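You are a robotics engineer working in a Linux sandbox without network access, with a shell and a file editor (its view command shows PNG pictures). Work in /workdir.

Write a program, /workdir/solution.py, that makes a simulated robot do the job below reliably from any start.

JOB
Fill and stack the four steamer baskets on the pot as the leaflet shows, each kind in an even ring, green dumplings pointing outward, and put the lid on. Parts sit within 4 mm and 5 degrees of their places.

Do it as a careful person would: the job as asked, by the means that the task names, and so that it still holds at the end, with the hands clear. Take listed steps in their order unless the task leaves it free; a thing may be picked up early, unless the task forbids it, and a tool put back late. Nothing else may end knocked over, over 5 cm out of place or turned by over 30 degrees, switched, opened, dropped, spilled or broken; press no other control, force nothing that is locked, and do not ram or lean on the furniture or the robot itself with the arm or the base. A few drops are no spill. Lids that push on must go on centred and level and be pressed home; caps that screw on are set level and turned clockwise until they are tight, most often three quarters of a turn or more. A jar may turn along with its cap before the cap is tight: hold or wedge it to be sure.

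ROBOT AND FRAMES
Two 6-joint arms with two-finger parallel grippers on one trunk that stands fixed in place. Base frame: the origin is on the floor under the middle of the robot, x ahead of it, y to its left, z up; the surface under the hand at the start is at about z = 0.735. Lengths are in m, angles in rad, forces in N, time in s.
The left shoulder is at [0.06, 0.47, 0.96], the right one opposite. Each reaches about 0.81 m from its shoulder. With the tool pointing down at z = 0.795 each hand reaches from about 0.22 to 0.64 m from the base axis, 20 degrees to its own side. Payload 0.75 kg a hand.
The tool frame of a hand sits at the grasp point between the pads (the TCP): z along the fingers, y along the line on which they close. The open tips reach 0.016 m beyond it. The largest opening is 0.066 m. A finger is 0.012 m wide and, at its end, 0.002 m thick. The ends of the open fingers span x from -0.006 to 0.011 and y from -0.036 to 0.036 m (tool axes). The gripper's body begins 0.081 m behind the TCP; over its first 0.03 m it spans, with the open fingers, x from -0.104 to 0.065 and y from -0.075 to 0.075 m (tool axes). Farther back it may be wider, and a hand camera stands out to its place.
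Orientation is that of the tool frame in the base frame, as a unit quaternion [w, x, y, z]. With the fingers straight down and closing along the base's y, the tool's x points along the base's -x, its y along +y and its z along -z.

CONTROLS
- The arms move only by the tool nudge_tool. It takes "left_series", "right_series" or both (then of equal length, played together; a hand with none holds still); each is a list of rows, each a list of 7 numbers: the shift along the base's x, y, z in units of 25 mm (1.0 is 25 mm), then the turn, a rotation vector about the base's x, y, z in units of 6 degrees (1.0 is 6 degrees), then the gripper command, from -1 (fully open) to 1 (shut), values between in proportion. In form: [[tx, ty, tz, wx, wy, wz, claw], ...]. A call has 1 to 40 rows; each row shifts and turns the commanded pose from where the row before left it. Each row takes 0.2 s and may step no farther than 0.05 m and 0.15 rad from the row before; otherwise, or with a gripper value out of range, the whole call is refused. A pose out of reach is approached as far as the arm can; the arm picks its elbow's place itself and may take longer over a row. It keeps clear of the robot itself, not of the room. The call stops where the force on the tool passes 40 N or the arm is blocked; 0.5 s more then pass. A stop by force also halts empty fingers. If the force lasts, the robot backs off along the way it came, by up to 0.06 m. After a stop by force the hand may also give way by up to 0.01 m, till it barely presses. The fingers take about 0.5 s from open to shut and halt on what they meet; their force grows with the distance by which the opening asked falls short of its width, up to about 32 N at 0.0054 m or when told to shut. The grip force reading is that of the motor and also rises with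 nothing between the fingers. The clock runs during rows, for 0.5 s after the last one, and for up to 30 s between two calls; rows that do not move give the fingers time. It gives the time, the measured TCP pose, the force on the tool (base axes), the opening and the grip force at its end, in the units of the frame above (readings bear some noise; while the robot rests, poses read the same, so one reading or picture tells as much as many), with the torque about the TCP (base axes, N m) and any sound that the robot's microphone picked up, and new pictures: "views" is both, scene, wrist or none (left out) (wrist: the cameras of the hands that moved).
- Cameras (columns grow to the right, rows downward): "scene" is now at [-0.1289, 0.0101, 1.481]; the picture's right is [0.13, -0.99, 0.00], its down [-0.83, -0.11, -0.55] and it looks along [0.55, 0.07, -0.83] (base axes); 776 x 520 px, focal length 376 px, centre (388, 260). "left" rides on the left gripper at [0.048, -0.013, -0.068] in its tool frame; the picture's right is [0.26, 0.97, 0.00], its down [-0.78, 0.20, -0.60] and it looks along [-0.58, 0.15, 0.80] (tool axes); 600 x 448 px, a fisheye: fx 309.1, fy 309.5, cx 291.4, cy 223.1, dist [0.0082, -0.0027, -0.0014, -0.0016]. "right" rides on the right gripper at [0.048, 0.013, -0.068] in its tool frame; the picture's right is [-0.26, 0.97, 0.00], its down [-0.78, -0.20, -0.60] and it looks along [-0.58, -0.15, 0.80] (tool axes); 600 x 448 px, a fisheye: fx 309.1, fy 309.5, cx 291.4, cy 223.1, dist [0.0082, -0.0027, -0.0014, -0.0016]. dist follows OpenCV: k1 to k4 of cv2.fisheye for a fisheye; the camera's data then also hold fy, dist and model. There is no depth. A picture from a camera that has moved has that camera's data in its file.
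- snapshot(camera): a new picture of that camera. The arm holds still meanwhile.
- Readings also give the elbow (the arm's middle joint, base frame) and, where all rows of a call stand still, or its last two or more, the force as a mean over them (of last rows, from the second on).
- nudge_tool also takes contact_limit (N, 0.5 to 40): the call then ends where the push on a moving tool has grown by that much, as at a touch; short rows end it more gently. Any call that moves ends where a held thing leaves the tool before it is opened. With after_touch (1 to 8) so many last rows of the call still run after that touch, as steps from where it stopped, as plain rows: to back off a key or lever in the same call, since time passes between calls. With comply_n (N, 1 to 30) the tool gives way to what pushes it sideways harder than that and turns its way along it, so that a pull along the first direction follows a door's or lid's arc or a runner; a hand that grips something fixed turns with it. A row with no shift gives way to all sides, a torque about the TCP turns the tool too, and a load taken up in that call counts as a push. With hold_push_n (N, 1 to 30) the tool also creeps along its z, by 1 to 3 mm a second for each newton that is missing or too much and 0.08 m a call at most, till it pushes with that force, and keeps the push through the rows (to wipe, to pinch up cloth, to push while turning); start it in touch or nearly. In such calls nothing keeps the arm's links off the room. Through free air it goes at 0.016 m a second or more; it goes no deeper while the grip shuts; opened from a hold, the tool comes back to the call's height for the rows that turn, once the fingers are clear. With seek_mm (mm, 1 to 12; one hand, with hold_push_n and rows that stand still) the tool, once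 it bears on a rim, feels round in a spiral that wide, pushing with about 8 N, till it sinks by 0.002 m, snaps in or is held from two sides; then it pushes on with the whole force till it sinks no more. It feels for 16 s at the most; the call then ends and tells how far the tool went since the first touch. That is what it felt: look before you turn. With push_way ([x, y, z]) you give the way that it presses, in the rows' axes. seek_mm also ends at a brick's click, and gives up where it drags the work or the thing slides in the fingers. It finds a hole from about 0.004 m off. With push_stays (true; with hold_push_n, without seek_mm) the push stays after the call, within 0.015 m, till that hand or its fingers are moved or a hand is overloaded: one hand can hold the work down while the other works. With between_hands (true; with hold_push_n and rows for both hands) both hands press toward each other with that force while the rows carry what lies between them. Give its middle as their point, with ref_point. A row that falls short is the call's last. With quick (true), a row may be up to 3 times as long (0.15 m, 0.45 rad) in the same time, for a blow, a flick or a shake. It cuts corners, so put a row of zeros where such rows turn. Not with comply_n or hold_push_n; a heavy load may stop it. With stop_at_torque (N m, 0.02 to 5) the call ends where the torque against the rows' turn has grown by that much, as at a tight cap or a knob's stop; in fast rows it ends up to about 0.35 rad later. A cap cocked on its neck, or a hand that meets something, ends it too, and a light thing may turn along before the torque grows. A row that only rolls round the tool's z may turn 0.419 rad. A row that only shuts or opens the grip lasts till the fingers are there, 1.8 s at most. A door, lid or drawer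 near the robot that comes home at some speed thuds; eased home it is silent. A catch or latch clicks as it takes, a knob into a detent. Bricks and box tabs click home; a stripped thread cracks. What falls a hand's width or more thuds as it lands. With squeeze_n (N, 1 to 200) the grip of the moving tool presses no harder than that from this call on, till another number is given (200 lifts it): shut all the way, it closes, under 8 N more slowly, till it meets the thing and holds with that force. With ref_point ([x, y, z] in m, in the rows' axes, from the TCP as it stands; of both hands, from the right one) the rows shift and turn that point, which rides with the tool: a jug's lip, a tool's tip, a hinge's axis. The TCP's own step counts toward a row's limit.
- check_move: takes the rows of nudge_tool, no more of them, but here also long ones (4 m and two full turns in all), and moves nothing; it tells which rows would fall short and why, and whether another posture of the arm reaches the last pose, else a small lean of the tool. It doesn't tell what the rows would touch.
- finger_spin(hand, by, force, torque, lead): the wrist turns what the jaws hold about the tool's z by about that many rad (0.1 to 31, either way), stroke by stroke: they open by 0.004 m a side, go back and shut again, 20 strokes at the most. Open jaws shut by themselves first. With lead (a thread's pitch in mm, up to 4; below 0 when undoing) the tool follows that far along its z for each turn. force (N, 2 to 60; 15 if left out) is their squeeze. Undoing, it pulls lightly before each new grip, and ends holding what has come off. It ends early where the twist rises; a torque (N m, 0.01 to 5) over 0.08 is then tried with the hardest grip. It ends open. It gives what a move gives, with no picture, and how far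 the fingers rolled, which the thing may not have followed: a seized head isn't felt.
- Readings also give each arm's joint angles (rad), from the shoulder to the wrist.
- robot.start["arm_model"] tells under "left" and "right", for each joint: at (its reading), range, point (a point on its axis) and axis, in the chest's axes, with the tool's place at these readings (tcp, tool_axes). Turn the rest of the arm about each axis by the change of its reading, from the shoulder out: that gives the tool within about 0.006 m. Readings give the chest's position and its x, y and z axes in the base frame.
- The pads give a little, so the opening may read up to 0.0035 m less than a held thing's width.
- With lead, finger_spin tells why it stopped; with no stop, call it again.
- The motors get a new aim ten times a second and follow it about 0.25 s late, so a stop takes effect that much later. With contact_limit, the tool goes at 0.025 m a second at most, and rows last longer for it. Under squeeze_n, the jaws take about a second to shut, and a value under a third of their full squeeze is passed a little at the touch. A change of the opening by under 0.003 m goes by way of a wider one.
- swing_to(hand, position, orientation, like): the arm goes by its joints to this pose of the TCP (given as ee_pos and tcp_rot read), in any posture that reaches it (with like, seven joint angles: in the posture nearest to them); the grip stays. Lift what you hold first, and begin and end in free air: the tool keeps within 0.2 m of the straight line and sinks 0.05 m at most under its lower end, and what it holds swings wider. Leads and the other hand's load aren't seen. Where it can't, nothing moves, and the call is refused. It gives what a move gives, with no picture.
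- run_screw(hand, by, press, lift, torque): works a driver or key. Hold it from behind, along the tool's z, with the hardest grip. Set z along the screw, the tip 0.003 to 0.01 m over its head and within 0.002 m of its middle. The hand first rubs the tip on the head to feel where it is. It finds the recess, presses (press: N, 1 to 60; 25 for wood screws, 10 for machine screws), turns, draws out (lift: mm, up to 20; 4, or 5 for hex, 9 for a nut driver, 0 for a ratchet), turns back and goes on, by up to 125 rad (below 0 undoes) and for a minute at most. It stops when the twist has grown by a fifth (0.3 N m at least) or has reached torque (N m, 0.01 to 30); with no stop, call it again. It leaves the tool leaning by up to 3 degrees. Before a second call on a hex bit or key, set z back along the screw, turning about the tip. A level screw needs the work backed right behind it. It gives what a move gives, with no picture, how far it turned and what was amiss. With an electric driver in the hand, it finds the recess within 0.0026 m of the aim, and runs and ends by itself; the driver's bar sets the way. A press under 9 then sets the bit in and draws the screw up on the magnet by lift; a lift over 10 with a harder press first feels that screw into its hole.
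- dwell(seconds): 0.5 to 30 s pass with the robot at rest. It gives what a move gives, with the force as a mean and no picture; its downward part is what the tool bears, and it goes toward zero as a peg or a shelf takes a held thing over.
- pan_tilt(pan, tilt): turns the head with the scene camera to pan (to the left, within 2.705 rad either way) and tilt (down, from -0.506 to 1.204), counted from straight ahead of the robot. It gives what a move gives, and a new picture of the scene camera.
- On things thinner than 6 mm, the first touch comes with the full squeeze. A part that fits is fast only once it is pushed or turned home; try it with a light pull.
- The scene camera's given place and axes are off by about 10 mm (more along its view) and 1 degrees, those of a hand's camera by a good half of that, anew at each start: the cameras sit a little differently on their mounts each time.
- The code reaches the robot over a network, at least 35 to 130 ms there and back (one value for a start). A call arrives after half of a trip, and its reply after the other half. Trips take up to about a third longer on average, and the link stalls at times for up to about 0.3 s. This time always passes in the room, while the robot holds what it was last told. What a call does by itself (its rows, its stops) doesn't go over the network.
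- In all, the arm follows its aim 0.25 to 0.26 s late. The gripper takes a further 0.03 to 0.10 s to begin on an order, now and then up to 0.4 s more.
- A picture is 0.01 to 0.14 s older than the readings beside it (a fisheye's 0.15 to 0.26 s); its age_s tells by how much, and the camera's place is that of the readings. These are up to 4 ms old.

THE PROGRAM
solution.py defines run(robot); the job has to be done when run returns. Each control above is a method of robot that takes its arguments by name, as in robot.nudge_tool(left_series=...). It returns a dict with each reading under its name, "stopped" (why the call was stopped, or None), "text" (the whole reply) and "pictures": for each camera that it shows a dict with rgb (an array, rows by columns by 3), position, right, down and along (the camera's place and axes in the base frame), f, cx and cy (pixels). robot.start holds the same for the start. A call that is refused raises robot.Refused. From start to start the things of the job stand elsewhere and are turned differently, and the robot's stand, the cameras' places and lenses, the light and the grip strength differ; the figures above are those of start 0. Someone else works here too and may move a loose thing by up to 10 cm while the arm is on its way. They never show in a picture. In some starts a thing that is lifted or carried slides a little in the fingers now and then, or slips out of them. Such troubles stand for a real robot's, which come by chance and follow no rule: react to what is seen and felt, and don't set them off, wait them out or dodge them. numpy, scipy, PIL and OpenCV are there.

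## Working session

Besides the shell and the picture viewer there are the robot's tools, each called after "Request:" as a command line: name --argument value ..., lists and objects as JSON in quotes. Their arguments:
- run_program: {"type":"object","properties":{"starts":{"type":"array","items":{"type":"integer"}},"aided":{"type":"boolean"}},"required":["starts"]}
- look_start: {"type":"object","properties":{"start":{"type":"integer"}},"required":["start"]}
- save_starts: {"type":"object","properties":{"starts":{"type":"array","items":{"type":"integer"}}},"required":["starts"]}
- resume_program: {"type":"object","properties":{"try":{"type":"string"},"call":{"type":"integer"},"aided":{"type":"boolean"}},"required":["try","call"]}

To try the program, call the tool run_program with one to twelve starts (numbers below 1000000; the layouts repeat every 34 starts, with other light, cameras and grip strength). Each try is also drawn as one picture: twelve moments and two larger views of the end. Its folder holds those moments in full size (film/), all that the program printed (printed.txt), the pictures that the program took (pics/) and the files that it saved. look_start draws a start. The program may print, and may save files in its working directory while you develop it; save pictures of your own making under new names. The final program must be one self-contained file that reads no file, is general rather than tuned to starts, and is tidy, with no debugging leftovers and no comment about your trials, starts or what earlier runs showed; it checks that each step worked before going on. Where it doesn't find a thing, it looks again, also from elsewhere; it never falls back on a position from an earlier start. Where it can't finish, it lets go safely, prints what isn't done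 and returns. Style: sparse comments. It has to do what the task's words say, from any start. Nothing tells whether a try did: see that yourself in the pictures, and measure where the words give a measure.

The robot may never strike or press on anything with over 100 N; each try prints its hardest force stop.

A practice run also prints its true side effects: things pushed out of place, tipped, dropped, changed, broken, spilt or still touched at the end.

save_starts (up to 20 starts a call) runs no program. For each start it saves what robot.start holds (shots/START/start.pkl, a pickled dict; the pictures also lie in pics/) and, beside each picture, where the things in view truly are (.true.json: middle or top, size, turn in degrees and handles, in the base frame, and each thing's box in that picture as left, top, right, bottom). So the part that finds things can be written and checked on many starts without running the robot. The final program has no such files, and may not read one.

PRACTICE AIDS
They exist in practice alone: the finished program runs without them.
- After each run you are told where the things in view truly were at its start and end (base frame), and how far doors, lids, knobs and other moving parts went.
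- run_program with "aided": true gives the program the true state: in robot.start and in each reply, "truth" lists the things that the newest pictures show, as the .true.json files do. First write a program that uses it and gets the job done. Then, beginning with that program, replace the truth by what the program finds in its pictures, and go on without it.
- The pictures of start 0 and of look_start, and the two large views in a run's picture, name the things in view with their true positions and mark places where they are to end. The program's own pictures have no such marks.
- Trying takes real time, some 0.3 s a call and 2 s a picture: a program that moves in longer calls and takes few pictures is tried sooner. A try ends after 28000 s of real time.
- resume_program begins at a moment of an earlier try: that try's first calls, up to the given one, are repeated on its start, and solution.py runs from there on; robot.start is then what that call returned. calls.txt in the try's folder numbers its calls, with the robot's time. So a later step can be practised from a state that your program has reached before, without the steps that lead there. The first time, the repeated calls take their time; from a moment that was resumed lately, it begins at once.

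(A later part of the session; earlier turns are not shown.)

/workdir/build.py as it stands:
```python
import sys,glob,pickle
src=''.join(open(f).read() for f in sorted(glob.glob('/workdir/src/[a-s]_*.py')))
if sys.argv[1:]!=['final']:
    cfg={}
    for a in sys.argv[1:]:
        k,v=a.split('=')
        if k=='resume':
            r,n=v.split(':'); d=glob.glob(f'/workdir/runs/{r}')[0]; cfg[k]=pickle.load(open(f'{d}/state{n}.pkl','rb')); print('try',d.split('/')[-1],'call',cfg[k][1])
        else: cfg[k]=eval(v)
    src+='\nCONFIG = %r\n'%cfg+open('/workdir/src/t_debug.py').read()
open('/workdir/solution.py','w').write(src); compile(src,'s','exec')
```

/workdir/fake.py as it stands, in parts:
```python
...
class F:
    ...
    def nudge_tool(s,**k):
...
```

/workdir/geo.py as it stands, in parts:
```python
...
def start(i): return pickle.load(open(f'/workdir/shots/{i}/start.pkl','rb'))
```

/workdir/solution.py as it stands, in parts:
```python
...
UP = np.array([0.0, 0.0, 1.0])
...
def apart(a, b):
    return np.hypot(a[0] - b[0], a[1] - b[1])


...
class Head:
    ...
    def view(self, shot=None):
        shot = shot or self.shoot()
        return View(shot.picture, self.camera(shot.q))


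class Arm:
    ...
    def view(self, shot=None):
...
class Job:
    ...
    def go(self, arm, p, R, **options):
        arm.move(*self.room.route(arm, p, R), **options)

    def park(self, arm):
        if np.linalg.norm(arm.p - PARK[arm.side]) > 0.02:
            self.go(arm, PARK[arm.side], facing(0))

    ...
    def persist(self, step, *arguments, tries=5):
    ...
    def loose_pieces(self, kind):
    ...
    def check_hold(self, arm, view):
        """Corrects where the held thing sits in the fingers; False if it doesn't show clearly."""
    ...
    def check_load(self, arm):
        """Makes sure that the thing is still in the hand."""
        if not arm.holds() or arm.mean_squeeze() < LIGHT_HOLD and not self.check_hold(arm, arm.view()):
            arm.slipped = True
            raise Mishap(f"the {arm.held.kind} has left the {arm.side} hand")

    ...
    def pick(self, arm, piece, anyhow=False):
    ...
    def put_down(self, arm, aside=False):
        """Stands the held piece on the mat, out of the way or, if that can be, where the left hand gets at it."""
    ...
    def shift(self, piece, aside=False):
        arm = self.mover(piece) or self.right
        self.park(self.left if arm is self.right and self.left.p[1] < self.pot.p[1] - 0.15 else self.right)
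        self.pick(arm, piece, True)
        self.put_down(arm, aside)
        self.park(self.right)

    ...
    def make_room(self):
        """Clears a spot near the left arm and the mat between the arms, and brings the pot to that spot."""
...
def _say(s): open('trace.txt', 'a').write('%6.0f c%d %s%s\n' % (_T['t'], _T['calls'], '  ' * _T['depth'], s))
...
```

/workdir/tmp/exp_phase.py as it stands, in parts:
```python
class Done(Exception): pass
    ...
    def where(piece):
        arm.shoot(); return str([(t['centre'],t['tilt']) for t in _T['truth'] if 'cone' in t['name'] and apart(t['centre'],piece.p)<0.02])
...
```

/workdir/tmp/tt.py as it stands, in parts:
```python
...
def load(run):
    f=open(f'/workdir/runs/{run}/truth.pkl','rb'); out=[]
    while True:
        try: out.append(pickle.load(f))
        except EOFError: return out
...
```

```bash
cd /workdir; python3 build.py exp=1; cat >> solution.py <<'EOF'

def experiment(job):
    try:
        job.persist(job.survey, tries=3); job.make_room()
        done = []
        def one():
            pieces = [p for p in job.loose_pieces("cone") if all(apart(p.p, d) > 0.03 for d in done)]
            piece = next(filter(job.mover, sorted(pieces, key=lambda p: p.p[1])))
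            job.shift(piece); job.pick(job.left, piece)
            job.go(job.left, job.pot.p + 0.13 * UP, job.left.R); job.check_hold(job.left, job.left.view()); job.check_load(job.left)
            job.put_down(job.left, True); done.append(piece.p); job.park(job.left)
        for k in range(3): job.persist(one, tries=3)
        print('DONE', round(_T['t']))
    except Exception as e:
        _say(traceback.format_exc()); print('FAILED', repr(e))
EOF
python3 -c "
import solution"
```

```text
(no output)
```

Request:
run_program --starts '[1,6,9,16,27,32]' --aided true

```text
start 1: the program ran to its end; ended at 1337 s after 997 calls; force stops 0; side effects: none; picture: runs/039_start1/film.png
truly, at the start (base frame, m): steamer pot middle [0.542, 0.125, 0.784], turned -90.0 degrees; bamboo steamer basket middle [0.378, 0.487, 0.774], turned -90.0 degrees; frozen white bun middle [0.34, -0.035, 0.763], turned 0.0 degrees; frozen white bun middle [0.319, -0.127, 0.763], turned 4.0 degrees; frozen white bun middle [0.301, -0.195, 0.763], turned 24.0 degrees; bamboo steamer basket middle [0.378, 0.307, 0.774], turned -53.0 degrees; frozen yellow corn cone middle [0.597, -0.248, 0.764], turned -88.0 degrees; frozen yellow corn cone middle [0.42, -0.115, 0.764], turned -3.0 degrees; frozen yellow corn cone middle [0.42, -0.195, 0.764], turned -9.0 degrees; frozen yellow corn cone middle [0.42, -0.275, 0.764], turned -3.0 degrees; bamboo steamer basket middle [0.586, 0.583, 0.773], turned 30.0 degrees; frozen green dumpling middle [0.531, -0.054, 0.761], turned 158.0 degrees; frozen green dumpling middle [0.484, -0.132, 0.761], turned 149.0 degrees; frozen green dumpling middle [0.502, -0.276, 0.761], turned -170.0 degrees; frozen green dumpling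 middle [0.339, -0.29, 0.761], turned 115.0 degrees; bamboo steamer basket middle [0.556, 0.307, 0.774], turned 21.0 degrees
truly, at the end (base frame, m): steamer pot middle [0.375, 0.28, 0.784], turned -91.0 degrees; bamboo steamer basket middle [0.378, 0.486, 0.774], turned -90.0 degrees; frozen white bun middle [0.34, -0.035, 0.763], turned 0.0 degrees; frozen white bun middle [0.319, -0.127, 0.763], turned 4.0 degrees; frozen white bun middle [0.301, -0.195, 0.763], turned 24.0 degrees; bamboo steamer basket middle [0.557, 0.308, 0.822], turned -60.0 degrees; frozen yellow corn cone middle [0.504, 0.105, 0.764], turned -59.0 degrees; frozen yellow corn cone middle [0.42, -0.115, 0.764], turned -3.0 degrees; frozen yellow corn cone middle [0.334, 0.084, 0.764], turned -11.0 degrees; frozen yellow corn cone middle [0.416, 0.074, 0.764], turned 16.0 degrees; bamboo steamer basket middle [0.586, 0.584, 0.773], turned 30.0 degrees; frozen green dumpling middle [0.531, -0.054, 0.761], turned 158.0 degrees; frozen green dumpling middle [0.484, -0.132, 0.761], turned 149.0 degrees; frozen green dumpling middle [0.502, -0.276, 0.761], turned -170.0 degrees; frozen green dumpling middle [0.339, -0.29, 0.761], turned 115.0 degrees; bamboo steamer basket middle [0.556, 0.307, 0.774], turned 21.0 degrees
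DONE 1337

start 6: the program ran to its end; ended at 2386 s after 1776 calls; force stops 1, the hardest at 40 N; side effects: st corn1 broken; picture: runs/039_start6/film.png
truly, at the start (base frame, m): steamer pot middle [0.592, 0.075, 0.784], turned -90.0 degrees; bamboo steamer basket middle [0.428, 0.437, 0.774], turned -90.0 degrees; frozen white bun middle [0.39, -0.085, 0.763], turned 0.0 degrees; frozen white bun middle [0.351, -0.152, 0.763], turned -108.0 degrees; frozen white bun middle [0.356, -0.243, 0.763], turned 140.0 degrees; bamboo steamer basket middle [0.428, 0.257, 0.774], turned -53.0 degrees; frozen yellow corn cone middle [0.47, -0.085, 0.764], turned 8.0 degrees; frozen yellow corn cone middle [0.47, -0.165, 0.764], turned -3.0 degrees; frozen yellow corn cone middle [0.47, -0.245, 0.764], turned -9.0 degrees; frozen yellow corn cone middle [0.47, -0.325, 0.764], turned -3.0 degrees; bamboo steamer basket middle [0.606, 0.437, 0.774], turned -16.0 degrees; frozen green dumpling middle [0.605, -0.073, 0.761], turned -143.0 degrees; frozen green dumpling middle [0.534, -0.149, 0.761], turned 27.0 degrees; frozen green dumpling middle [0.55, -0.245, 0.761], turned -5.0 degrees; frozen green dumpling middle [0.565, -0.313, 0.761], turned 117.0 degrees; bamboo steamer basket middle [0.606, 0.257, 0.774], turned 21.0 degrees
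truly, at the end (base frame, m): steamer pot middle [0.424, 0.228, 0.784], turned -92.0 degrees; bamboo steamer basket middle [0.43, 0.437, 0.774], turned -91.0 degrees; frozen white bun middle [0.39, -0.085, 0.763], turned 0.0 degrees; frozen white bun middle [0.351, -0.152, 0.763], turned -108.0 degrees; frozen white bun middle [0.356, -0.243, 0.763], turned 140.0 degrees; bamboo steamer basket middle [0.614, 0.254, 0.827], turned -60.0 degrees; frozen yellow corn cone middle [0.473, -0.088, 0.764], turned 6.0 degrees; frozen yellow corn cone middle [-8.5, -0.6, -59.983], turned -1.0 degrees; frozen yellow corn cone middle [0.482, 0.057, 0.764], turned -16.0 degrees; frozen yellow corn cone middle [0.438, 0.019, 0.764], turned -16.0 degrees; bamboo steamer basket middle [0.606, 0.437, 0.774], turned -16.0 degrees; frozen green dumpling middle [0.605, -0.073, 0.761], turned -143.0 degrees; frozen green dumpling middle [0.534, -0.149, 0.761], turned 27.0 degrees; frozen green dumpling middle [0.55, -0.245, 0.761], turned -5.0 degrees; frozen green dumpling middle [0.565, -0.313, 0.761], turned 117.0 degrees; bamboo steamer basket middle [0.607, 0.257, 0.774], turned 21.0 degrees
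one: the right hand missed the cone
one: the right hand missed the cone
one: the right arm was stopped in row 1 (right hand): the force on the tool passed its limit at 40 N (the readings are from after the stop); the commanded pose is now the measured one
FAILED GiveUp('the right arm was stopped in row 1 (right hand): the force on the tool passed its limit at 40 N (the readings are from after the stop); the commanded pose is now the measured one')

start 9: the program ran to its end; ended at 1582 s after 1140 calls; force stops 0; side effects: none; picture: runs/039_start9/film.png
truly, at the start (base frame, m): steamer pot middle [0.542, 0.125, 0.784], turned -90.0 degrees; bamboo steamer basket middle [0.358, 0.588, 0.773], turned -37.0 degrees; frozen white bun middle [0.296, -0.032, 0.763], turned 101.0 degrees; frozen white bun middle [0.312, -0.118, 0.763], turned 110.0 degrees; frozen white bun middle [0.34, -0.195, 0.763], turned -5.0 degrees; bamboo steamer basket middle [0.378, 0.307, 0.774], turned -53.0 degrees; frozen yellow corn cone middle [0.376, -0.013, 0.764], turned -36.0 degrees; frozen yellow corn cone middle [0.42, -0.115, 0.764], turned -3.0 degrees; frozen yellow corn cone middle [0.42, -0.195, 0.764], turned -9.0 degrees; frozen yellow corn cone middle [0.42, -0.275, 0.764], turned -3.0 degrees; bamboo steamer basket middle [0.621, 0.549, 0.774], turned 116.0 degrees; frozen green dumpling middle [0.477, -0.08, 0.761], turned -102.0 degrees; frozen green dumpling middle [0.303, -0.29, 0.761], turned 98.0 degrees; frozen green dumpling middle [0.586, -0.113, 0.761], turned -62.0 degrees; frozen green dumpling middle [0.51, -0.237, 0.761], turned 77.0 degrees; bamboo steamer basket middle [0.556, 0.307, 0.774], turned 21.0 degrees
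truly, at the end (base frame, m): steamer pot middle [0.379, 0.304, 0.784], turned -91.0 degrees; bamboo steamer basket middle [0.358, 0.588, 0.773], turned -37.0 degrees; frozen white bun middle [0.296, -0.032, 0.763], turned 101.0 degrees; frozen white bun middle [0.312, -0.118, 0.763], turned 110.0 degrees; frozen white bun middle [0.34, -0.195, 0.763], turned -5.0 degrees; bamboo steamer basket middle [0.566, 0.304, 0.827], turned -59.0 degrees; frozen yellow corn cone middle [0.376, -0.013, 0.764], turned -36.0 degrees; frozen yellow corn cone middle [0.332, 0.124, 0.764], turned -1.0 degrees; frozen yellow corn cone middle [0.482, 0.104, 0.764], turned 6.0 degrees; frozen yellow corn cone middle [0.393, 0.093, 0.764], turned 89.0 degrees; bamboo steamer basket middle [0.621, 0.549, 0.774], turned 116.0 degrees; frozen green dumpling middle [0.477, -0.08, 0.761], turned -102.0 degrees; frozen green dumpling middle [0.303, -0.29, 0.761], turned 98.0 degrees; frozen green dumpling middle [0.586, -0.113, 0.761], turned -62.0 degrees; frozen green dumpling middle [0.51, -0.237, 0.761], turned 77.0 degrees; bamboo steamer basket middle [0.558, 0.307, 0.774], turned 21.0 degrees
DONE 1582

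start 16: the program ran to its end; ended at 1747 s after 1263 calls; force stops 0; side effects: none; picture: runs/039_start16/film.png
truly, at the start (base frame, m): steamer pot middle [0.542, 0.025, 0.784], turned -90.0 degrees; bamboo steamer basket middle [0.343, 0.458, 0.774], turned -16.0 degrees; frozen white bun middle [0.302, -0.123, 0.763], turned -172.0 degrees; frozen white bun middle [0.313, -0.2, 0.763], turned 83.0 degrees; frozen white bun middle [0.34, -0.295, 0.763], turned -5.0 degrees; bamboo steamer basket middle [0.378, 0.207, 0.774], turned -53.0 degrees; frozen yellow corn cone middle [0.404, -0.153, 0.764], turned -162.0 degrees; frozen yellow corn cone middle [0.42, -0.215, 0.764], turned -2.0 degrees; frozen yellow corn cone middle [0.42, -0.295, 0.764], turned -9.0 degrees; frozen yellow corn cone middle [0.42, -0.375, 0.764], turned -3.0 degrees; bamboo steamer basket middle [0.634, 0.435, 0.774], turned -2.0 degrees; frozen green dumpling middle [0.5, -0.135, 0.761], turned 8.0 degrees; frozen green dumpling middle [0.518, -0.197, 0.761], turned -116.0 degrees; frozen green dumpling middle [0.34, -0.366, 0.761], turned -104.0 degrees; frozen green dumpling middle [0.5, -0.332, 0.761], turned -75.0 degrees; bamboo steamer basket middle [0.556, 0.207, 0.774], turned 21.0 degrees
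truly, at the end (base frame, m): steamer pot middle [0.374, 0.205, 0.784], turned -90.0 degrees; bamboo steamer basket middle [0.343, 0.459, 0.774], turned -16.0 degrees; frozen white bun middle [0.302, -0.123, 0.763], turned -172.0 degrees; frozen white bun middle [0.313, -0.2, 0.763], turned 83.0 degrees; frozen white bun middle [0.34, -0.295, 0.763], turned -5.0 degrees; bamboo steamer basket middle [0.556, 0.208, 0.822], turned -74.0 degrees; frozen yellow corn cone middle [0.404, -0.153, 0.764], turned -162.0 degrees; frozen yellow corn cone middle [0.471, 0.063, 0.764], turned 14.0 degrees; frozen yellow corn cone middle [0.441, 0.018, 0.764], turned 6.0 degrees; frozen yellow corn cone middle [0.369, -0.031, 0.764], turned 29.0 degrees; bamboo steamer basket middle [0.634, 0.435, 0.774], turned -2.0 degrees; frozen green dumpling middle [0.5, -0.135, 0.761], turned 8.0 degrees; frozen green dumpling middle [0.518, -0.197, 0.761], turned -116.0 degrees; frozen green dumpling middle [0.34, -0.366, 0.761], turned -104.0 degrees; frozen green dumpling middle [0.5, -0.332, 0.761], turned -75.0 degrees; bamboo steamer basket middle [0.556, 0.207, 0.774], turned 21.0 degrees
DONE 1747

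start 27: the program ran to its end; ended at 1563 s after 1160 calls; force stops 0; side effects: none; picture: runs/039_start27/film.png
truly, at the start (base frame, m): steamer pot middle [0.541, 0.145, 0.784], turned -90.0 degrees; bamboo steamer basket middle [0.357, 0.576, 0.774], turned -176.0 degrees; frozen white bun middle [0.326, -0.027, 0.763], turned -6.0 degrees; frozen white bun middle [0.338, -0.094, 0.763], turned -9.0 degrees; frozen white bun middle [0.338, -0.174, 0.763], turned -5.0 degrees; bamboo steamer basket middle [0.377, 0.328, 0.774], turned -53.0 degrees; frozen yellow corn cone middle [0.418, -0.014, 0.764], turned 7.0 degrees; frozen yellow corn cone middle [0.418, -0.094, 0.764], turned -3.0 degrees; frozen yellow corn cone middle [0.418, -0.174, 0.764], turned -9.0 degrees; frozen yellow corn cone middle [0.418, -0.254, 0.764], turned -3.0 degrees; bamboo steamer basket middle [0.537, 0.545, 0.774], turned 179.0 degrees; frozen green dumpling middle [0.483, -0.026, 0.761], turned -155.0 degrees; frozen green dumpling middle [0.498, -0.095, 0.761], turned 6.0 degrees; frozen green dumpling middle [0.502, -0.21, 0.761], turned 54.0 degrees; frozen green dumpling middle [0.348, -0.242, 0.761], turned 56.0 degrees; bamboo steamer basket middle [0.555, 0.327, 0.774], turned 21.0 degrees
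truly, at the end (base frame, m): steamer pot middle [0.374, 0.324, 0.784], turned -92.0 degrees; bamboo steamer basket middle [0.357, 0.576, 0.774], turned -176.0 degrees; frozen white bun middle [0.326, -0.027, 0.763], turned -6.0 degrees; frozen white bun middle [0.338, -0.094, 0.763], turned -9.0 degrees; frozen white bun middle [0.338, -0.174, 0.763], turned -5.0 degrees; bamboo steamer basket middle [0.554, 0.329, 0.822], turned -60.0 degrees; frozen yellow corn cone middle [0.418, -0.014, 0.764], turned 7.0 degrees; frozen yellow corn cone middle [0.536, 0.118, 0.764], turned -60.0 degrees; frozen yellow corn cone middle [0.443, 0.121, 0.764], turned -145.0 degrees; frozen yellow corn cone middle [0.353, 0.113, 0.764], turned -135.0 degrees; bamboo steamer basket middle [0.537, 0.545, 0.774], turned 179.0 degrees; frozen green dumpling middle [0.483, -0.026, 0.761], turned -155.0 degrees; frozen green dumpling middle [0.498, -0.095, 0.761], turned 6.0 degrees; frozen green dumpling middle [0.502, -0.21, 0.761], turned 54.0 degrees; frozen green dumpling middle [0.348, -0.242, 0.761], turned 56.0 degrees; bamboo steamer basket middle [0.555, 0.328, 0.774], turned 21.0 degrees
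one: something is in the right hand's way
DONE 1563

start 32: the program ran to its end; ended at 1156 s after 792 calls; force stops 0; side effects: none; picture: runs/039_start32/film.png
truly, at the start (base frame, m): steamer pot middle [0.542, 0.125, 0.784], turned -90.0 degrees; bamboo steamer basket middle [0.378, 0.487, 0.774], turned -90.0 degrees; frozen white bun middle [0.34, -0.035, 0.763], turned 0.0 degrees; frozen white bun middle [0.296, -0.12, 0.763], turned 147.0 degrees; frozen white bun middle [0.34, -0.195, 0.763], turned -5.0 degrees; bamboo steamer basket middle [0.378, 0.307, 0.774], turned -53.0 degrees; frozen yellow corn cone middle [0.606, -0.142, 0.764], turned 175.0 degrees; frozen yellow corn cone middle [0.42, -0.115, 0.764], turned -3.0 degrees; frozen yellow corn cone middle [0.42, -0.195, 0.764], turned -9.0 degrees; frozen yellow corn cone middle [0.42, -0.275, 0.764], turned -3.0 degrees; bamboo steamer basket middle [0.629, 0.546, 0.774], turned -124.0 degrees; frozen green dumpling middle [0.431, -0.013, 0.761], turned -42.0 degrees; frozen green dumpling middle [0.527, -0.25, 0.761], turned 5.0 degrees; frozen green dumpling middle [0.492, -0.117, 0.761], turned 166.0 degrees; frozen green dumpling middle [0.611, -0.304, 0.761], turned -103.0 degrees; bamboo steamer basket middle [0.556, 0.307, 0.774], turned 21.0 degrees
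truly, at the end (base frame, m): steamer pot middle [0.367, 0.282, 0.784], turned -92.0 degrees; bamboo steamer basket middle [0.378, 0.487, 0.774], turned -90.0 degrees; frozen white bun middle [0.34, -0.035, 0.763], turned 0.0 degrees; frozen white bun middle [0.296, -0.12, 0.763], turned 147.0 degrees; frozen white bun middle [0.34, -0.195, 0.763], turned -5.0 degrees; bamboo steamer basket middle [0.551, 0.309, 0.822], turned -59.0 degrees; frozen yellow corn cone middle [0.518, 0.107, 0.764], turned -74.0 degrees; frozen yellow corn cone middle [0.42, -0.115, 0.764], turned -3.0 degrees; frozen yellow corn cone middle [0.351, 0.074, 0.764], turned -72.0 degrees; frozen yellow corn cone middle [0.419, 0.066, 0.794], turned 40.0 degrees; bamboo steamer basket middle [0.629, 0.546, 0.774], turned -124.0 degrees; frozen green dumpling middle [0.431, -0.013, 0.761], turned -42.0 degrees; frozen green dumpling middle [0.527, -0.25, 0.761], turned 5.0 degrees; frozen green dumpling middle [0.492, -0.117, 0.761], turned 166.0 degrees; frozen green dumpling middle [0.611, -0.304, 0.761], turned -103.0 degrees; bamboo steamer basket middle [0.552, 0.308, 0.774], turned 21.0 degrees
DONE 1156
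```

```bash
cd /workdir; python3 tmp/cn3.py 039 v | tr '|' '\n' | cut -c1-150
```

```text
start1 c103 r z18.8>20.1 ask37.5(-0.4) w37.4 f1.1 452s >1.3 
 c479 l z18.1>20.7 ask39.0(--0.2) w38.8 f0.8 11s >0.6 >0.6 
 c507 r z18.0>18.1 ask37.6(-0.3) w37.4 f0.9 182s >1.2 
 c672 l z18.2>20.0 ask37.5(-0.2) w37.4 f1.4 153s >1.1 >1.1 
 c813 r z20.8>21.2 ask38.9(--0.1) w38.8 f0.9 11s >0.3 
 c836 l z18.8>19.0 ask38.0(-0.3) w37.8 f1.0 188s >1.1 >1.2
start16 c105 r z19.1>19.2 ask37.6(-0.1) w37.4 f1.1 214s >0.2 
 c288 l z19.6>18.7 ask37.5(-0.3) w37.4 f1.3 474s >0.9 >1.0 
 c653 r z19.2>20.4 ask38.4(-0.2) w38.2 f1.1 48s >0.9 
 c705 l z19.2>19.7 ask38.6(-0.3) w38.6 f1.1 178s >1.0 >1.1 
 c862 r z19.7>20.3 ask38.8(-0.0) w38.8 f1.1 31s >0.4 
 c903 l z18.1>19.9 ask37.6(-0.4) w37.4 f1.0 445s >0.6 >0.8
start27 c128 r z18.9>20.2 ask38.0(-0.1) w37.8 f1.0 185s >0.7 
 c291 l z17.9>19.7 ask37.7(-0.2) w37.4 f0.7 256s >0.8 >1.2 
 c515 r z20.9>19.7 ask38.8(-0.0) w38.5 f0.8 35s >0.9 
 c560 l z18.4>19.4 ask38.4(-0.1) w38.2 f1.1 77s >0.7 >0.7 
 c641 r z18.9>19.5 ask37.5(-0.3) w37.4 f1.2 333s >1.3 
 c922 l z18.4>19.0 ask37.6(-0.2) w37.4 f1.1 284s >1.0 >1.2
start32 c121 r z18.7>19.3 ask38.9(--0.1) w38.8 f0.9 28s >0.6 
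 c159 l z20.0>19.3 ask38.8(-0.2) w38.8 f0.8 75s >1.4 >0.6 
 c239 r z19.4>19.1 ask38.8(-0.1) w38.6 f0.7 64s >0.8 
 c302 l z18.5>19.6 ask38.0(-0.4) w37.8 f0.9 157s >0.7 >0.4 
 c443 r z20.9>20.8 ask38.4(-0.1) w38.2 f0.8 113s >1.0 
 c547 l z20.4>19.5 ask37.5(-0.3) w37.4 f1.1 324s >1.1 >1.6
start6 c99 r z18.8>18.8 ask37.7(-0.2) w37.6 f0.7 217s >0.5 
 c290 l z20.1>18.6 ask38.7(-0.3) w38.6 f1.0 95s >0.8 >1.2 
 c385 r z19.7>18.6 ask38.2(-0.5) w38.0 f0.7 304s >0.6 
 c639 l z18.6>18.8 ask37.6(-0.2) w37.6 f0.9 200s >1.4 >0.6 
 c821 r z19.0>19.6 ask37.7(-0.2) w37.6 f0.1 584sMISS 
 c1284 r z18.6>19.1 ask36.9(-0.9) w36.3 f0.1 472sMISS 
 c1649 r z19.1>19.0 ask38.7(-0.2) w38.0 f0.0 173sMISS
start9 c104 r z18.2>19.6 ask37.7(-0.3) w37.5 f0.9 318s >0.7 
 c362 l z19.2>19.8 ask37.7(-0.3) w37.5 f1.0 290s >0.4 >1.0 
 c607 r z20.8>19.6 ask38.6(-0.3) w38.4 f1.0 72s >1.0 
 c677 l z19.9>19.2 ask38.3(-0.2) w38.1 f0.6 73s >0.9 >0.6 
 c751 r z20.1>19.1 ask38.0(-0.2) w37.8 f0.7 175s >0.5 
 c897 l z19.6>20.0 ask37.8(-0.5) w37.5 f1.0 301s >0.8 >0.7
```

```bash
cd /workdir; grep -v "fit v\| mv " runs/039_start6/trace.txt | sed -n '/take r cone/,$p' | cut -c1-140 | head -150
```

```text
   185 c99   take r cone(472.8 -323.3 746.8 y135.0 t0.0)
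   243 c146     sq ask 38.67 w 38.3 f 0.1 z 767.3
   316 c206     sq ask 38.45 w 38.0 f 0.1 z 765.5
   324 c213     sq ask 38.33 w 38.0 f 0.1 z 765.6
   336 c223     sq ask 38.15 w 38.0 f 0.1 z 765.7
   362 c243     sq ask 38.03 w 37.6 f 0.2 z 765.6
   376 c255     sq ask 37.91 w 37.6 f 0.4 z 765.7
   378 c257     sq ask 37.91 w 37.6 f 0.3 z 765.7
   400 c274     sq ask 37.69 w 37.6 f 0.9 z 765.6
   402 c276     sq ask 37.69 w 37.6 f 0.7 z 765.6
   402 c276     -> width 37.6 force 0.7
   406 c279   sq ask 37.69 w 37.6 f 0.5 z 821.5
   406 c279 put_down r False
   411 c281   let_go r 0.054
   421 c284 pick l cone(399.9 9.3 747.0 y164.7 t0.0)
   431 c290   take l cone(398.4 10.9 747.0 y-60.0 t0.0)
   471 c323     sq ask 39.03 w 38.9 f 0.7 z 765.6
   473 c325     sq ask 39.03 w 38.9 f 0.3 z 765.7
   524 c367     sq ask 38.73 w 38.6 f 0.9 z 765.6
   526 c369     sq ask 38.73 w 38.6 f 1.0 z 765.6
   526 c369     -> width 38.6 force 1.2
   530 c372   sq ask 38.73 w 38.6 f 0.8 z 826.6
   533 c374 check_hold l v374
   533 c374   -> 2.0 -0.0 18.6 rot[0.0 0.0 0.0] was 2.0 -0.0 18.6
   534 c375 sq ask 38.73 w 38.6 f 1.2 z 956.6
   534 c375 put_down l True
   539 c377   let_go l 0.055
   547 c381 note_food [v381]
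   547 c381   -> bun3 cone4 dumpling4 purse4
   547 c381 pick r cone(469.8 -242.7 747.0 y0.0 t0.0) True
   554 c385   take r cone(473.0 -243.3 746.8 y30.0 t0.0)
   563 c392     sq ask 38.91 w 38.6 f 0.1 z 767.0
   598 c420     sq ask 38.73 w 38.3 f 0.2 z 766.3
   856 c621     sq ask 38.21 w 38.0 f 0.9 z 765.5
   858 c623     sq ask 38.21 w 38.0 f 0.7 z 765.4
   858 c623     -> width 38.0 force 0.2
   861 c626   sq ask 38.21 w 38.0 f 0.6 z 822.1
   861 c626 put_down r False
   867 c628   let_go r 0.054
   874 c631 pick l cone(371.6 -7.9 747.0 y59.9 t0.0)
   886 c639   take l cone(371.5 -8.0 746.9 y-60.0 t0.0)
   914 c660     sq ask 38.91 w 38.6 f 0.1 z 767.0
   984 c715     sq ask 38.73 w 38.3 f 0.1 z 766.8
  1006 c733     sq ask 38.61 w 38.3 f 0.0 z 765.8
  1014 c740     sq ask 38.39 w 38.0 f 0.1 z 766.0
  1027 c750     sq ask 38.15 w 38.0 f 0.1 z 767.6
  1036 c758     sq ask 37.85 w 37.6 f 0.4 z 766.5
  1038 c760     sq ask 37.85 w 37.6 f 0.6 z 766.4
  1084 c797     sq ask 37.63 w 37.6 f 0.8 z 765.7
  1086 c799     sq ask 37.63 w 37.6 f 0.9 z 765.7
  1086 c799     -> width 37.6 force 1.0
  1090 c802   sq ask 37.63 w 37.6 f 1.4 z 824.9
  1093 c804 check_hold l v804
  1093 c804   -> 1.3 0.0 18.8 rot[0.0 0.0 0.0] was 1.3 0.0 18.8
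  1094 c805 sq ask 37.63 w 37.6 f 0.6 z 958.2
  1094 c805 put_down l True
  1098 c807   let_go l 0.054
  1105 c811 note_food [v811]
  1105 c811   -> bun3 cone4 dumpling4 purse4
  1105 c811 pick r cone(469.7 -162.4 747.0 y0.0 t0.0) True
  1119 c821   take r cone(472.3 -162.9 746.8 y45.0 t0.0)
  1140 c838     sq ask 39.03 w 38.6 f 0.0 z 766.1
  1179 c869     sq ask 38.67 w 38.3 f 0.1 z 765.9
  1213 c895     sq ask 38.51 w 38.0 f 0.1 z 766.9
  1228 c906     sq ask 38.27 w 38.0 f 0.1 z 767.0
  1266 c936     sq ask 37.85 w 37.6 f 0.5 z 766.7
  1268 c938     sq ask 37.85 w 37.6 f 0.6 z 766.7
  1365 c1016     sq ask 37.69 w 37.6 f 0.1 z 766.4
  1703 c1274     EXC Mishap('the right hand missed the cone')
  1703 c1274   EXC Mishap('the right hand missed the cone')
  1703 c1274 recover 
  1710 c1279 note_food [v1279]
  1710 c1279   -> bun3 cone4 dumpling4 purse4
  1710 c1279 pick r cone(471.3 -163.7 747.0 y0.0 t0.0) True
  1719 c1284   take r cone(474.1 -163.8 746.8 y45.0 t0.0)
  1793 c1341     sq ask 38.67 w 38.3 f 0.1 z 765.7
  1809 c1353     sq ask 38.51 w 38.0 f 0.1 z 765.8
  1860 c1389     sq ask 38.33 w 38.0 f 0.0 z 766.1
  1868 c1395     sq ask 38.09 w 37.6 f 0.2 z 766.4
  1904 c1423     sq ask 37.97 w 37.6 f 0.4 z 766.1
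  1906 c1425     sq ask 37.97 w 37.6 f 0.2 z 766.2
  1915 c1432     sq ask 37.73 w 37.6 f 0.6 z 766.3
  1916 c1434     sq ask 37.73 w 37.6 f 0.7 z 766.3
  2190 c1632     sq ask 36.85 w 36.3 f 0.1 z 765.9
  2191 c1633     EXC Mishap('the right hand missed the cone')
  2191 c1633   EXC Mishap('the right hand missed the cone')
  2191 c1633 recover 
  2198 c1638 note_food [v1638]
  2198 c1638   -> bun3 cone3 dumpling4 purse4
  2198 c1638 pick r cone(469.5 -82.4 747.0 y0.0 t0.0) True
  2213 c1649   take r cone(471.6 -83.0 746.8 y60.0 t0.0)
  2272 c1694     sq ask 39.03 w 38.6 f 0.1 z 766.5
  2344 c1745     sq ask 38.91 w 38.3 f 0.1 z 765.9
  2374 c1766     sq ask 38.69 w 38.0 f 0.0 z 765.8
  2386 c1776     !! stopped in row 1 (right hand): the force on the tool passed its limit at 40 N (the readings are from after the stop); th
  2386 c1776     EXC Mishap('the right arm was stopped in row 1 (right hand): the force on the tool passed its limit at 40 N (the readings a
  2386 c1776   EXC Mishap('the right arm was stopped in row 1 (right hand): the force on the tool passed its limit at 40 N (the readings are
  2386 c1776 Traceback (most recent call last):
  File "solution.py", line 1929, in experiment
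    for k in range(3): job.persist(one, tries=3)
                       ~~~~~~~~~~~^^^^^^^^^^^^^^
  File "solution.py", line 1155, in persist
    raise GiveUp(str(last))
<run_path>.GiveUp: the right arm was stopped in row 1 (right hand): the force on the tool passed its limit at 40 N (the readings are from af
```

```bash
cd /workdir; ls runs/039_start6; sed -n '1436,1450p' runs/039_start6/calls.txt | cut -c1-260; ls runs/037_start1 runs/038_start1
```

```text
calls.txt
dbg
film
film.png
pics
printed.txt
solution.py
trace.txt
truth.pkl
1436 1918.5 s nudge_tool
1437 1919.7 s nudge_tool
1438 1920.8 s nudge_tool
1439 1922.0 s nudge_tool
1440 1923.2 s nudge_tool
1441 1924.3 s nudge_tool
1442 1925.5 s nudge_tool
1443 1926.7 s nudge_tool
1444 1927.9 s nudge_tool
1445 1929.2 s nudge_tool
1446 1930.4 s nudge_tool
1447 1932.0 s nudge_tool
1448 1933.2 s nudge_tool
1449 1934.2 s nudge_tool
1450 1935.3 s nudge_tool
runs/037_start1:
calls.txt
film
film.png
lat.pkl
pics
printed.txt
solution.py
truth.pkl

runs/038_start1:
calls.txt
film
film.png
lat.pkl
pics
printed.txt
solution.py
truth.pkl
```

```bash
cd /workdir; python3 - <<'EOF'
import pickle,numpy as np
for r in ('037_start1','037_start32'):
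    D=pickle.load(open(f'runs/{r}/lat.pkl','rb')); log=D[0] if isinstance(D,tuple) else D
    print(r,type(log),len(log))
    try: print(' '.join('%s'%(tuple(round(x*1000,2) if isinstance(x,float) else x for x in l if not isinstance(x,dict)),) for l in log[:140]))
    except Exception as e: print(e,log.keys())
    break
log=pickle.load(open('runs/038_start1/lat.pkl','rb'))[0]
print(' | '.join('%s %.2f %.2f %s'%(l[0],l[1]*1000,l[2]*1000,l[4] and '%.2f'%(l[4]*1000) or '') for l in log))
EOF
tail -n 22 runs/037_start1/solution.py | cut -c1-200
```

```text
037_start1 <class 'list'> 216
('wide', 43.09, 43.0, 0.0, 1400.0, None) ('small', 45.24, 44.8, 0.0, 1100.0) ('close', 38.8, 38.8, 100.0, 1600.0) ('open', 52.58, 52.8, 100.0, 1400.0, None) ('close', 46.09, 45.8, 0.0, 1200.0, None) ('close', 38.43, 38.8, 100.0, 1200.0) ('wide', 43.48, 43.7, 0.0, 1200.0, None) ('small', 45.16, 44.8, 100.0, 1100.0) ('close', 38.73, 38.8, 200.0, 1500.0) ('open', 52.11, 51.8, 0.0, 1400.0, None) ('close', 46.39, 46.9, 0.0, 1300.0, None) ('close', 38.52, 38.8, 0.0, 1200.0) ('wide', 43.43, 43.7, 100.0, 1400.0, None) ('small', 45.59, 45.8, 0.0, 1400.0) ('close', 38.74, 38.8, 100.0, 1400.0) ('open', 52.96, 52.8, 100.0, 1500.0, None) ('close', 46.28, 46.9, 200.0, 1300.0, None) ('close', 38.65, 38.8, 100.0, 1400.0) ('wide', 43.7, 43.7, 0.0, 1600.0, None) ('small', 45.29, 45.1, 100.0, 1400.0) ('close', 38.0, 38.1, 100.0, 1400.0) ('open', 52.97, 52.8, 100.0, 1400.0, None) ('close', 46.3, 45.8, 100.0, 1300.0, None) ('close', 38.31, 38.1, 100.0, 1400.0) ('wide', 43.89, 44.1, 100.0, 1400.0, None) ('small', 45.59, 45.8, 0.0, 1200.0) ('close', 38.47, 38.1, 0.0, 1500.0) ('open', 52.77, 52.8, 100.0, 1400.0, None) ('close', 46.03, 45.8, 0.0, 1300.0, None) ('close', 38.71, 38.8, 0.0, 1200.0) ('wide', 43.37, 43.0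, 100.0, 1200.0, None) ('small', 45.09, 44.8, 0.0, 1200.0) ('close', 38.66, 38.8, 0.0, 1200.0) ('open', 52.93, 52.8, 100.0, 1400.0, None) ('close', 46.21, 45.8, 100.0, 1400.0, None) ('close', 38.63, 38.8, 100.0, 1300.0) ('wide', 43.3, 43.0, 0.0, 1400.0, None) ('small', 45.74, 45.8, 100.0, 1200.0) ('close', 38.72, 38.8, 0.0, 1200.0) ('open', 52.22, 51.8, 100.0, 1400.0, None) ('close', 46.83, 46.9, 0.0, 1400.0, None) ('close', 38.66, 38.8, 0.0, 1300.0) ('wide', 43.68, 43.7, 100.0, 1400.0, None) ('small', 45.82, 45.8, 100.0, 1200.0) ('close', 38.43, 38.8, 100.0, 1400.0) ('open', 52.76, 52.8, 100.0, 1400.0, None) ('close', 46.88, 46.9, 200.0, 1200.0, None) ('close', 38.1, 37.8, 0.0, 1400.0) ('wide', 43.85, 43.7, 0.0, 1200.0, None) ('small', 45.39, 45.8, 100.0, 1200.0) ('close', 38.48, 38.8, 0.0, 1400.0) ('open', 52.15, 51.8, 100.0, 1400.0, None) ('close', 46.7, 46.5, 100.0, 1400.0, None) ('close', 38.29, 38.8, 100.0, 1100.0) ('wide', 43.87, 43.7, 100.0, 1400.0, None) ('small', 45.28, 45.8, 0.0, 1700.0) ('close', 38.56, 38.8, 0.0, 1400.0) ('open', 52.4, 52.8, 0.0, 1200.0, None) ('close', 46.61, 46.5, 100.0, 1400.0, None) ('close', 38.2, 37.8, 100.0, 1300.0) ('wide', 43.18, 42.7, 0.0, 1500.0, None) ('small', 45.75, 45.8, 100.0, 1100.0) ('close', 38.75, 38.8, 0.0, 1400.0) ('open', 52.57, 52.8, 0.0, 1400.0, None) ('close', 46.92, 46.5, 0.0, 1200.0, None) ('close', 38.21, 37.8, 100.0, 1400.0) ('wide', 43.85, 43.7, 0.0, 1200.0, None) ('small', 45.17, 44.8, 0.0, 1600.0) ('close', 38.96, 38.8, 0.0, 1300.0) ('open', 52.62, 52.8, 100.0, 1200.0, None) ('close', 46.61, 46.9, 100.0, 1200.0, None) ('close', 38.97, 38.8, 200.0, 1500.0) ('wide', 43.79, 43.7, 200.0, 1500.0, None) ('small', 45.79, 45.8, 0.0, 1100.0, None) ('close', 38.05, 37.8, 100.0, 1400.0, None) ('open', 52.37, 52.8, 0.0,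 1300.0, None) ('close', 46.08, 45.8, 0.0, 1200.0, None) ('close', 38.19, 37.8, 0.0, 1400.0, None) ('wide', 43.21, 42.7, 0.0, 1300.0, None) ('small', 45.86, 45.8, 0.0, 1200.0, None) ('close', 38.13, 37.8, 100.0, 1400.0, None) ('open', 52.3, 52.8, 100.0, 1300.0, None) ('close', 46.49, 46.5, 100.0, 1400.0, None) ('close', 38.85, 38.8, 100.0, 1300.0, None) ('wide', 43.97, 43.7, 0.0, 1400.0, None) ('small', 45.71, 45.8, 0.0, 1200.0, None) ('close', 38.21, 37.8, 0.0, 1300.0, None) ('open', 52.54, 52.8, 100.0, 1400.0, None) ('close', 46.71, 46.5, 100.0, 1400.0, None) ('close', 38.05, 37.8, 0.0, 1100.0, None) ('wide', 43.68, 43.7, 100.0, 1400.0, None) ('small', 45.37, 45.8, 100.0, 1100.0, None) ('close', 38.59, 38.8, 0.0, 1200.0, None) ('open', 52.67, 52.8, 0.0, 1400.0, None) ('close', 46.67, 46.5, 0.0, 1300.0, None) ('close', 38.52, 38.8, 100.0, 1400.0, None) ('wide', 43.55, 43.7, 100.0, 1300.0, None) ('small', 45.2, 44.8, 0.0, 1700.0, None) ('close', 38.5, 38.8, 100.0, 1400.0, None) ('open', 52.13, 51.8, 0.0, 1300.0, None) ('close', 46.48, 46.9, 100.0, 1400.0, None) ('close', 38.54, 38.8, 200.0, 1200.0, None) ('wide', 43.77, 43.7, 0.0, 1300.0, None) ('small', 45.39, 45.1, 100.0, 1200.0, None) ('close', 38.02, 38.1, 100.0, 1400.0, None) ('open', 52.53, 52.2, 0.0, 1300.0, None) ('close', 46.21, 46.2, 0.0, 1400.0, None) ('close', 38.74, 39.2, 100.0, 1300.0, None) ('wide', 43.39, 43.0, 100.0, 1200.0, None) ('small', 45.38, 45.1, 0.0, 1200.0, None) ('close', 38.91, 39.2, 0.0, 1300.0, None) ('open', 52.39, 52.2, 0.0, 1200.0, None) ('close', 46.35, 46.2, 0.0, 1500.0, None) ('close', 38.35, 38.1, 100.0, 1200.0, None) ('wide', 43.48, 43.0, 100.0, 1200.0, None) ('small', 45.09, 45.1, 100.0, 1100.0, None) ('close', 38.55, 38.1, 0.0, 1400.0, None) ('open', 52.92, 53.2, 0.0, 1300.0, None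) ('close', 46.56, 46.2, 0.0, 1200.0, None) ('close', 38.74, 39.2, 0.0, 1400.0, None) ('wide', 43.95, 44.1, 100.0, 1300.0, None) ('small', 45.84, 45.8, 100.0, 1200.0, None) ('close', 38.74, 38.8, 0.0, 1400.0, None) ('open', 52.81, 52.8, 100.0, 1300.0, None) ('close', 46.82, 46.9, 100.0, 1400.0, None) ('close', 38.25, 38.1, 100.0, 1300.0, None) ('wide', 43.48, 44.1, 0.0, 1200.0, None) ('small', 45.34, 45.1, 0.0, 1700.0, None) ('close', 38.26, 38.1, 100.0, 1300.0, None) ('open', 52.57, 52.8, 100.0, 1400.0, None) ('close', 46.32, 45.8, 100.0, 1400.0, None) ('close', 38.62, 38.8, 0.0, 1300.0, None) ('wide', 43.58, 44.1, 100.0, 1400.0, None) ('small', 45.1, 45.1, 0.0, 1100.0, None) ('close', 38.44, 38.1, 0.0, 1400.0, None) ('open', 52.39, 52.2, 0.0, 1300.0, None) ('close', 46.71, 46.9, 100.0, 1200.0, None) ('close', 38.09, 38.1, 0.0, 1400.0, None) ('wide', 43.17, 43.0, 100.0, 1300.0, None) ('small', 45.51, 45.8, 0.0, 1200.0, None)
0 44.00 44.10  | +2 45.83 45.80 45.83 | -2 41.89 41.60  | +.5 42.52 41.60  | -.5 42.05 41.60  | cap2-5 36.89 37.80  | cap2+5 48.97 48.60  | cap12-5 38.99 38.80  | +2 45.86 46.20 46.17 | -2 42.09 42.30  | +.5 42.44 42.30  | -.5 41.90 42.30  | cap2-5 36.90 36.40  | cap2+5 48.97 49.30  | cap12-5 39.03 38.80  | +2 46.10 45.80 45.77 | -2 42.18 42.70  | +.5 42.60 42.70  | -.5 42.16 42.70  | cap2-5 37.23 37.80  | cap2+5 48.92 48.60  | cap12-5 38.80 39.90  | +2 46.19 45.80 46.01 | -2 41.92 42.00  | +.5 42.34 42.00  | -.5 42.00 42.00  | cap2-5 37.04 36.40  | cap2+5 48.99 48.60  | cap12-5 39.11 39.50  | +2 45.81 45.50 45.65 | -2 42.08 42.30  | +.5 42.53 42.30  | -.5 41.87 42.30  | cap2-5 36.93 37.10  | cap2+5 49.17 49.30  | cap12-5 38.88 38.80  | +2 46.05 45.80 45.71 | -2 41.92 41.60  | +.5 42.52 41.60  | -.5 42.10 41.60  | cap2-5 36.99 37.40  | cap2+5 49.13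 48.60  | cap12-5 39.06 38.80 
    steps = list(job.steps())
    if cfg.get('exp'): return experiment(job)
    try:
        for done, (name, step) in enumerate(steps):
            if done < first: continue
            if done >= cfg.get('until', 99): break
            _say('==== %d %s' % (done, name)); pickle.dump((done, _T['calls'], _state(job)), open('state%d.pkl' % done, 'wb'))
            step()
        else: print('DONE', round(_T['t']))
        pickle.dump((done, _T['calls'], _state(job)), open('state%d.pkl' % done, 'wb')) if done == cfg.get('until') else job.withdraw()
    except Exception as e:
        _say(traceback.format_exc()); print('FAILED at', name, repr(e))

def experiment(job):
    arm=job.right; rng=np.random.default_rng(3); log=[]
    def go(w,tag,pic=False):
        t=_T['t']; arm.set_fingers(w,squeeze_n=200); log.append((tag,w,arm.width,arm.squeeze,_T['t']-t,arm.shoot().picture if pic else None))
    for k in range(36):
        pic=k<12
        go(0.043+rng.uniform(0,0.001),'wide'); go(0.045+rng.uniform(0,0.001),'small',pic)
        go(0.038+rng.uniform(0,0.001),'close',pic); go(0.052+rng.uniform(0,0.001),'open'); go(0.046+rng.uniform(0,0.001),'close'); go(0.038+rng.uniform(0,0.001),'close',pic)
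    pickle.dump((log,job.robot.start),open('lat.pkl','wb'))
```

```bash
cd /workdir; cat > solution.py <<'EOF'
import numpy as np, pickle
S=('left','right')
def run(robot):
    rng=np.random.default_rng(int(robot.start['left_ee_pos'][0]*1e4)); log=[]; T=[0]
    def call(rows,**k):
        r=robot.nudge_tool(**{s+'_series':[[0,0,z,0,0,0,float(np.clip(1-2*w[i]/66,-1,1))] for z,w in rows] for i,s in enumerate(S)},**k)
        dt=r['t']-T[0]; T[0]=r['t']
        return np.array([r[s+'_gripper_width']*1000 for s in S]),dt
    def go(w,n=2): return call([(0,w)]*n)
    def bisect(w):
        lo,hi=w-.24,w+.24; sg=1 if w.mean()<46 else -1
        for m in (4,0,4):
            mid=(lo+hi)/2; ask=mid+sg*m+.5; r,_=go(ask); up=r<ask
            lo,hi=np.where(up,mid,lo),np.where(up,hi,mid)
        p=(lo+hi)/2
        return p, p+np.round(r-p)
    w,_=go(np.array([44.,44.]),4); p,at=bisect(w)
    ops=[('s',2)]*4+[('s',-2)]*4+[('s',1)]*2+[('s',-1)]*2+[('i',d) for d in (4,4,4,6,6,6,9,9,9,14,14,14)]+[('j',d) for d in (4,4,7,7,12,12)]
    for op,d in ops:
        if op=='s': w,dt=go(at+d,3)
        elif op=='i': w,dt=call([(.02,at+d),(-.02,at),(0,at),(0,at)])
        else: w,dt=call([(.02,at+d),(-.02,at-4),(0,at-4),(0,at-4)])
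        q,new=bisect(w); log.append((op,d,at,w,(q-p+.5)%1-.5,dt)); p,at=q,new
    pickle.dump(log,open('lat.pkl','wb'))
EOF
```

```text
(no output)
```

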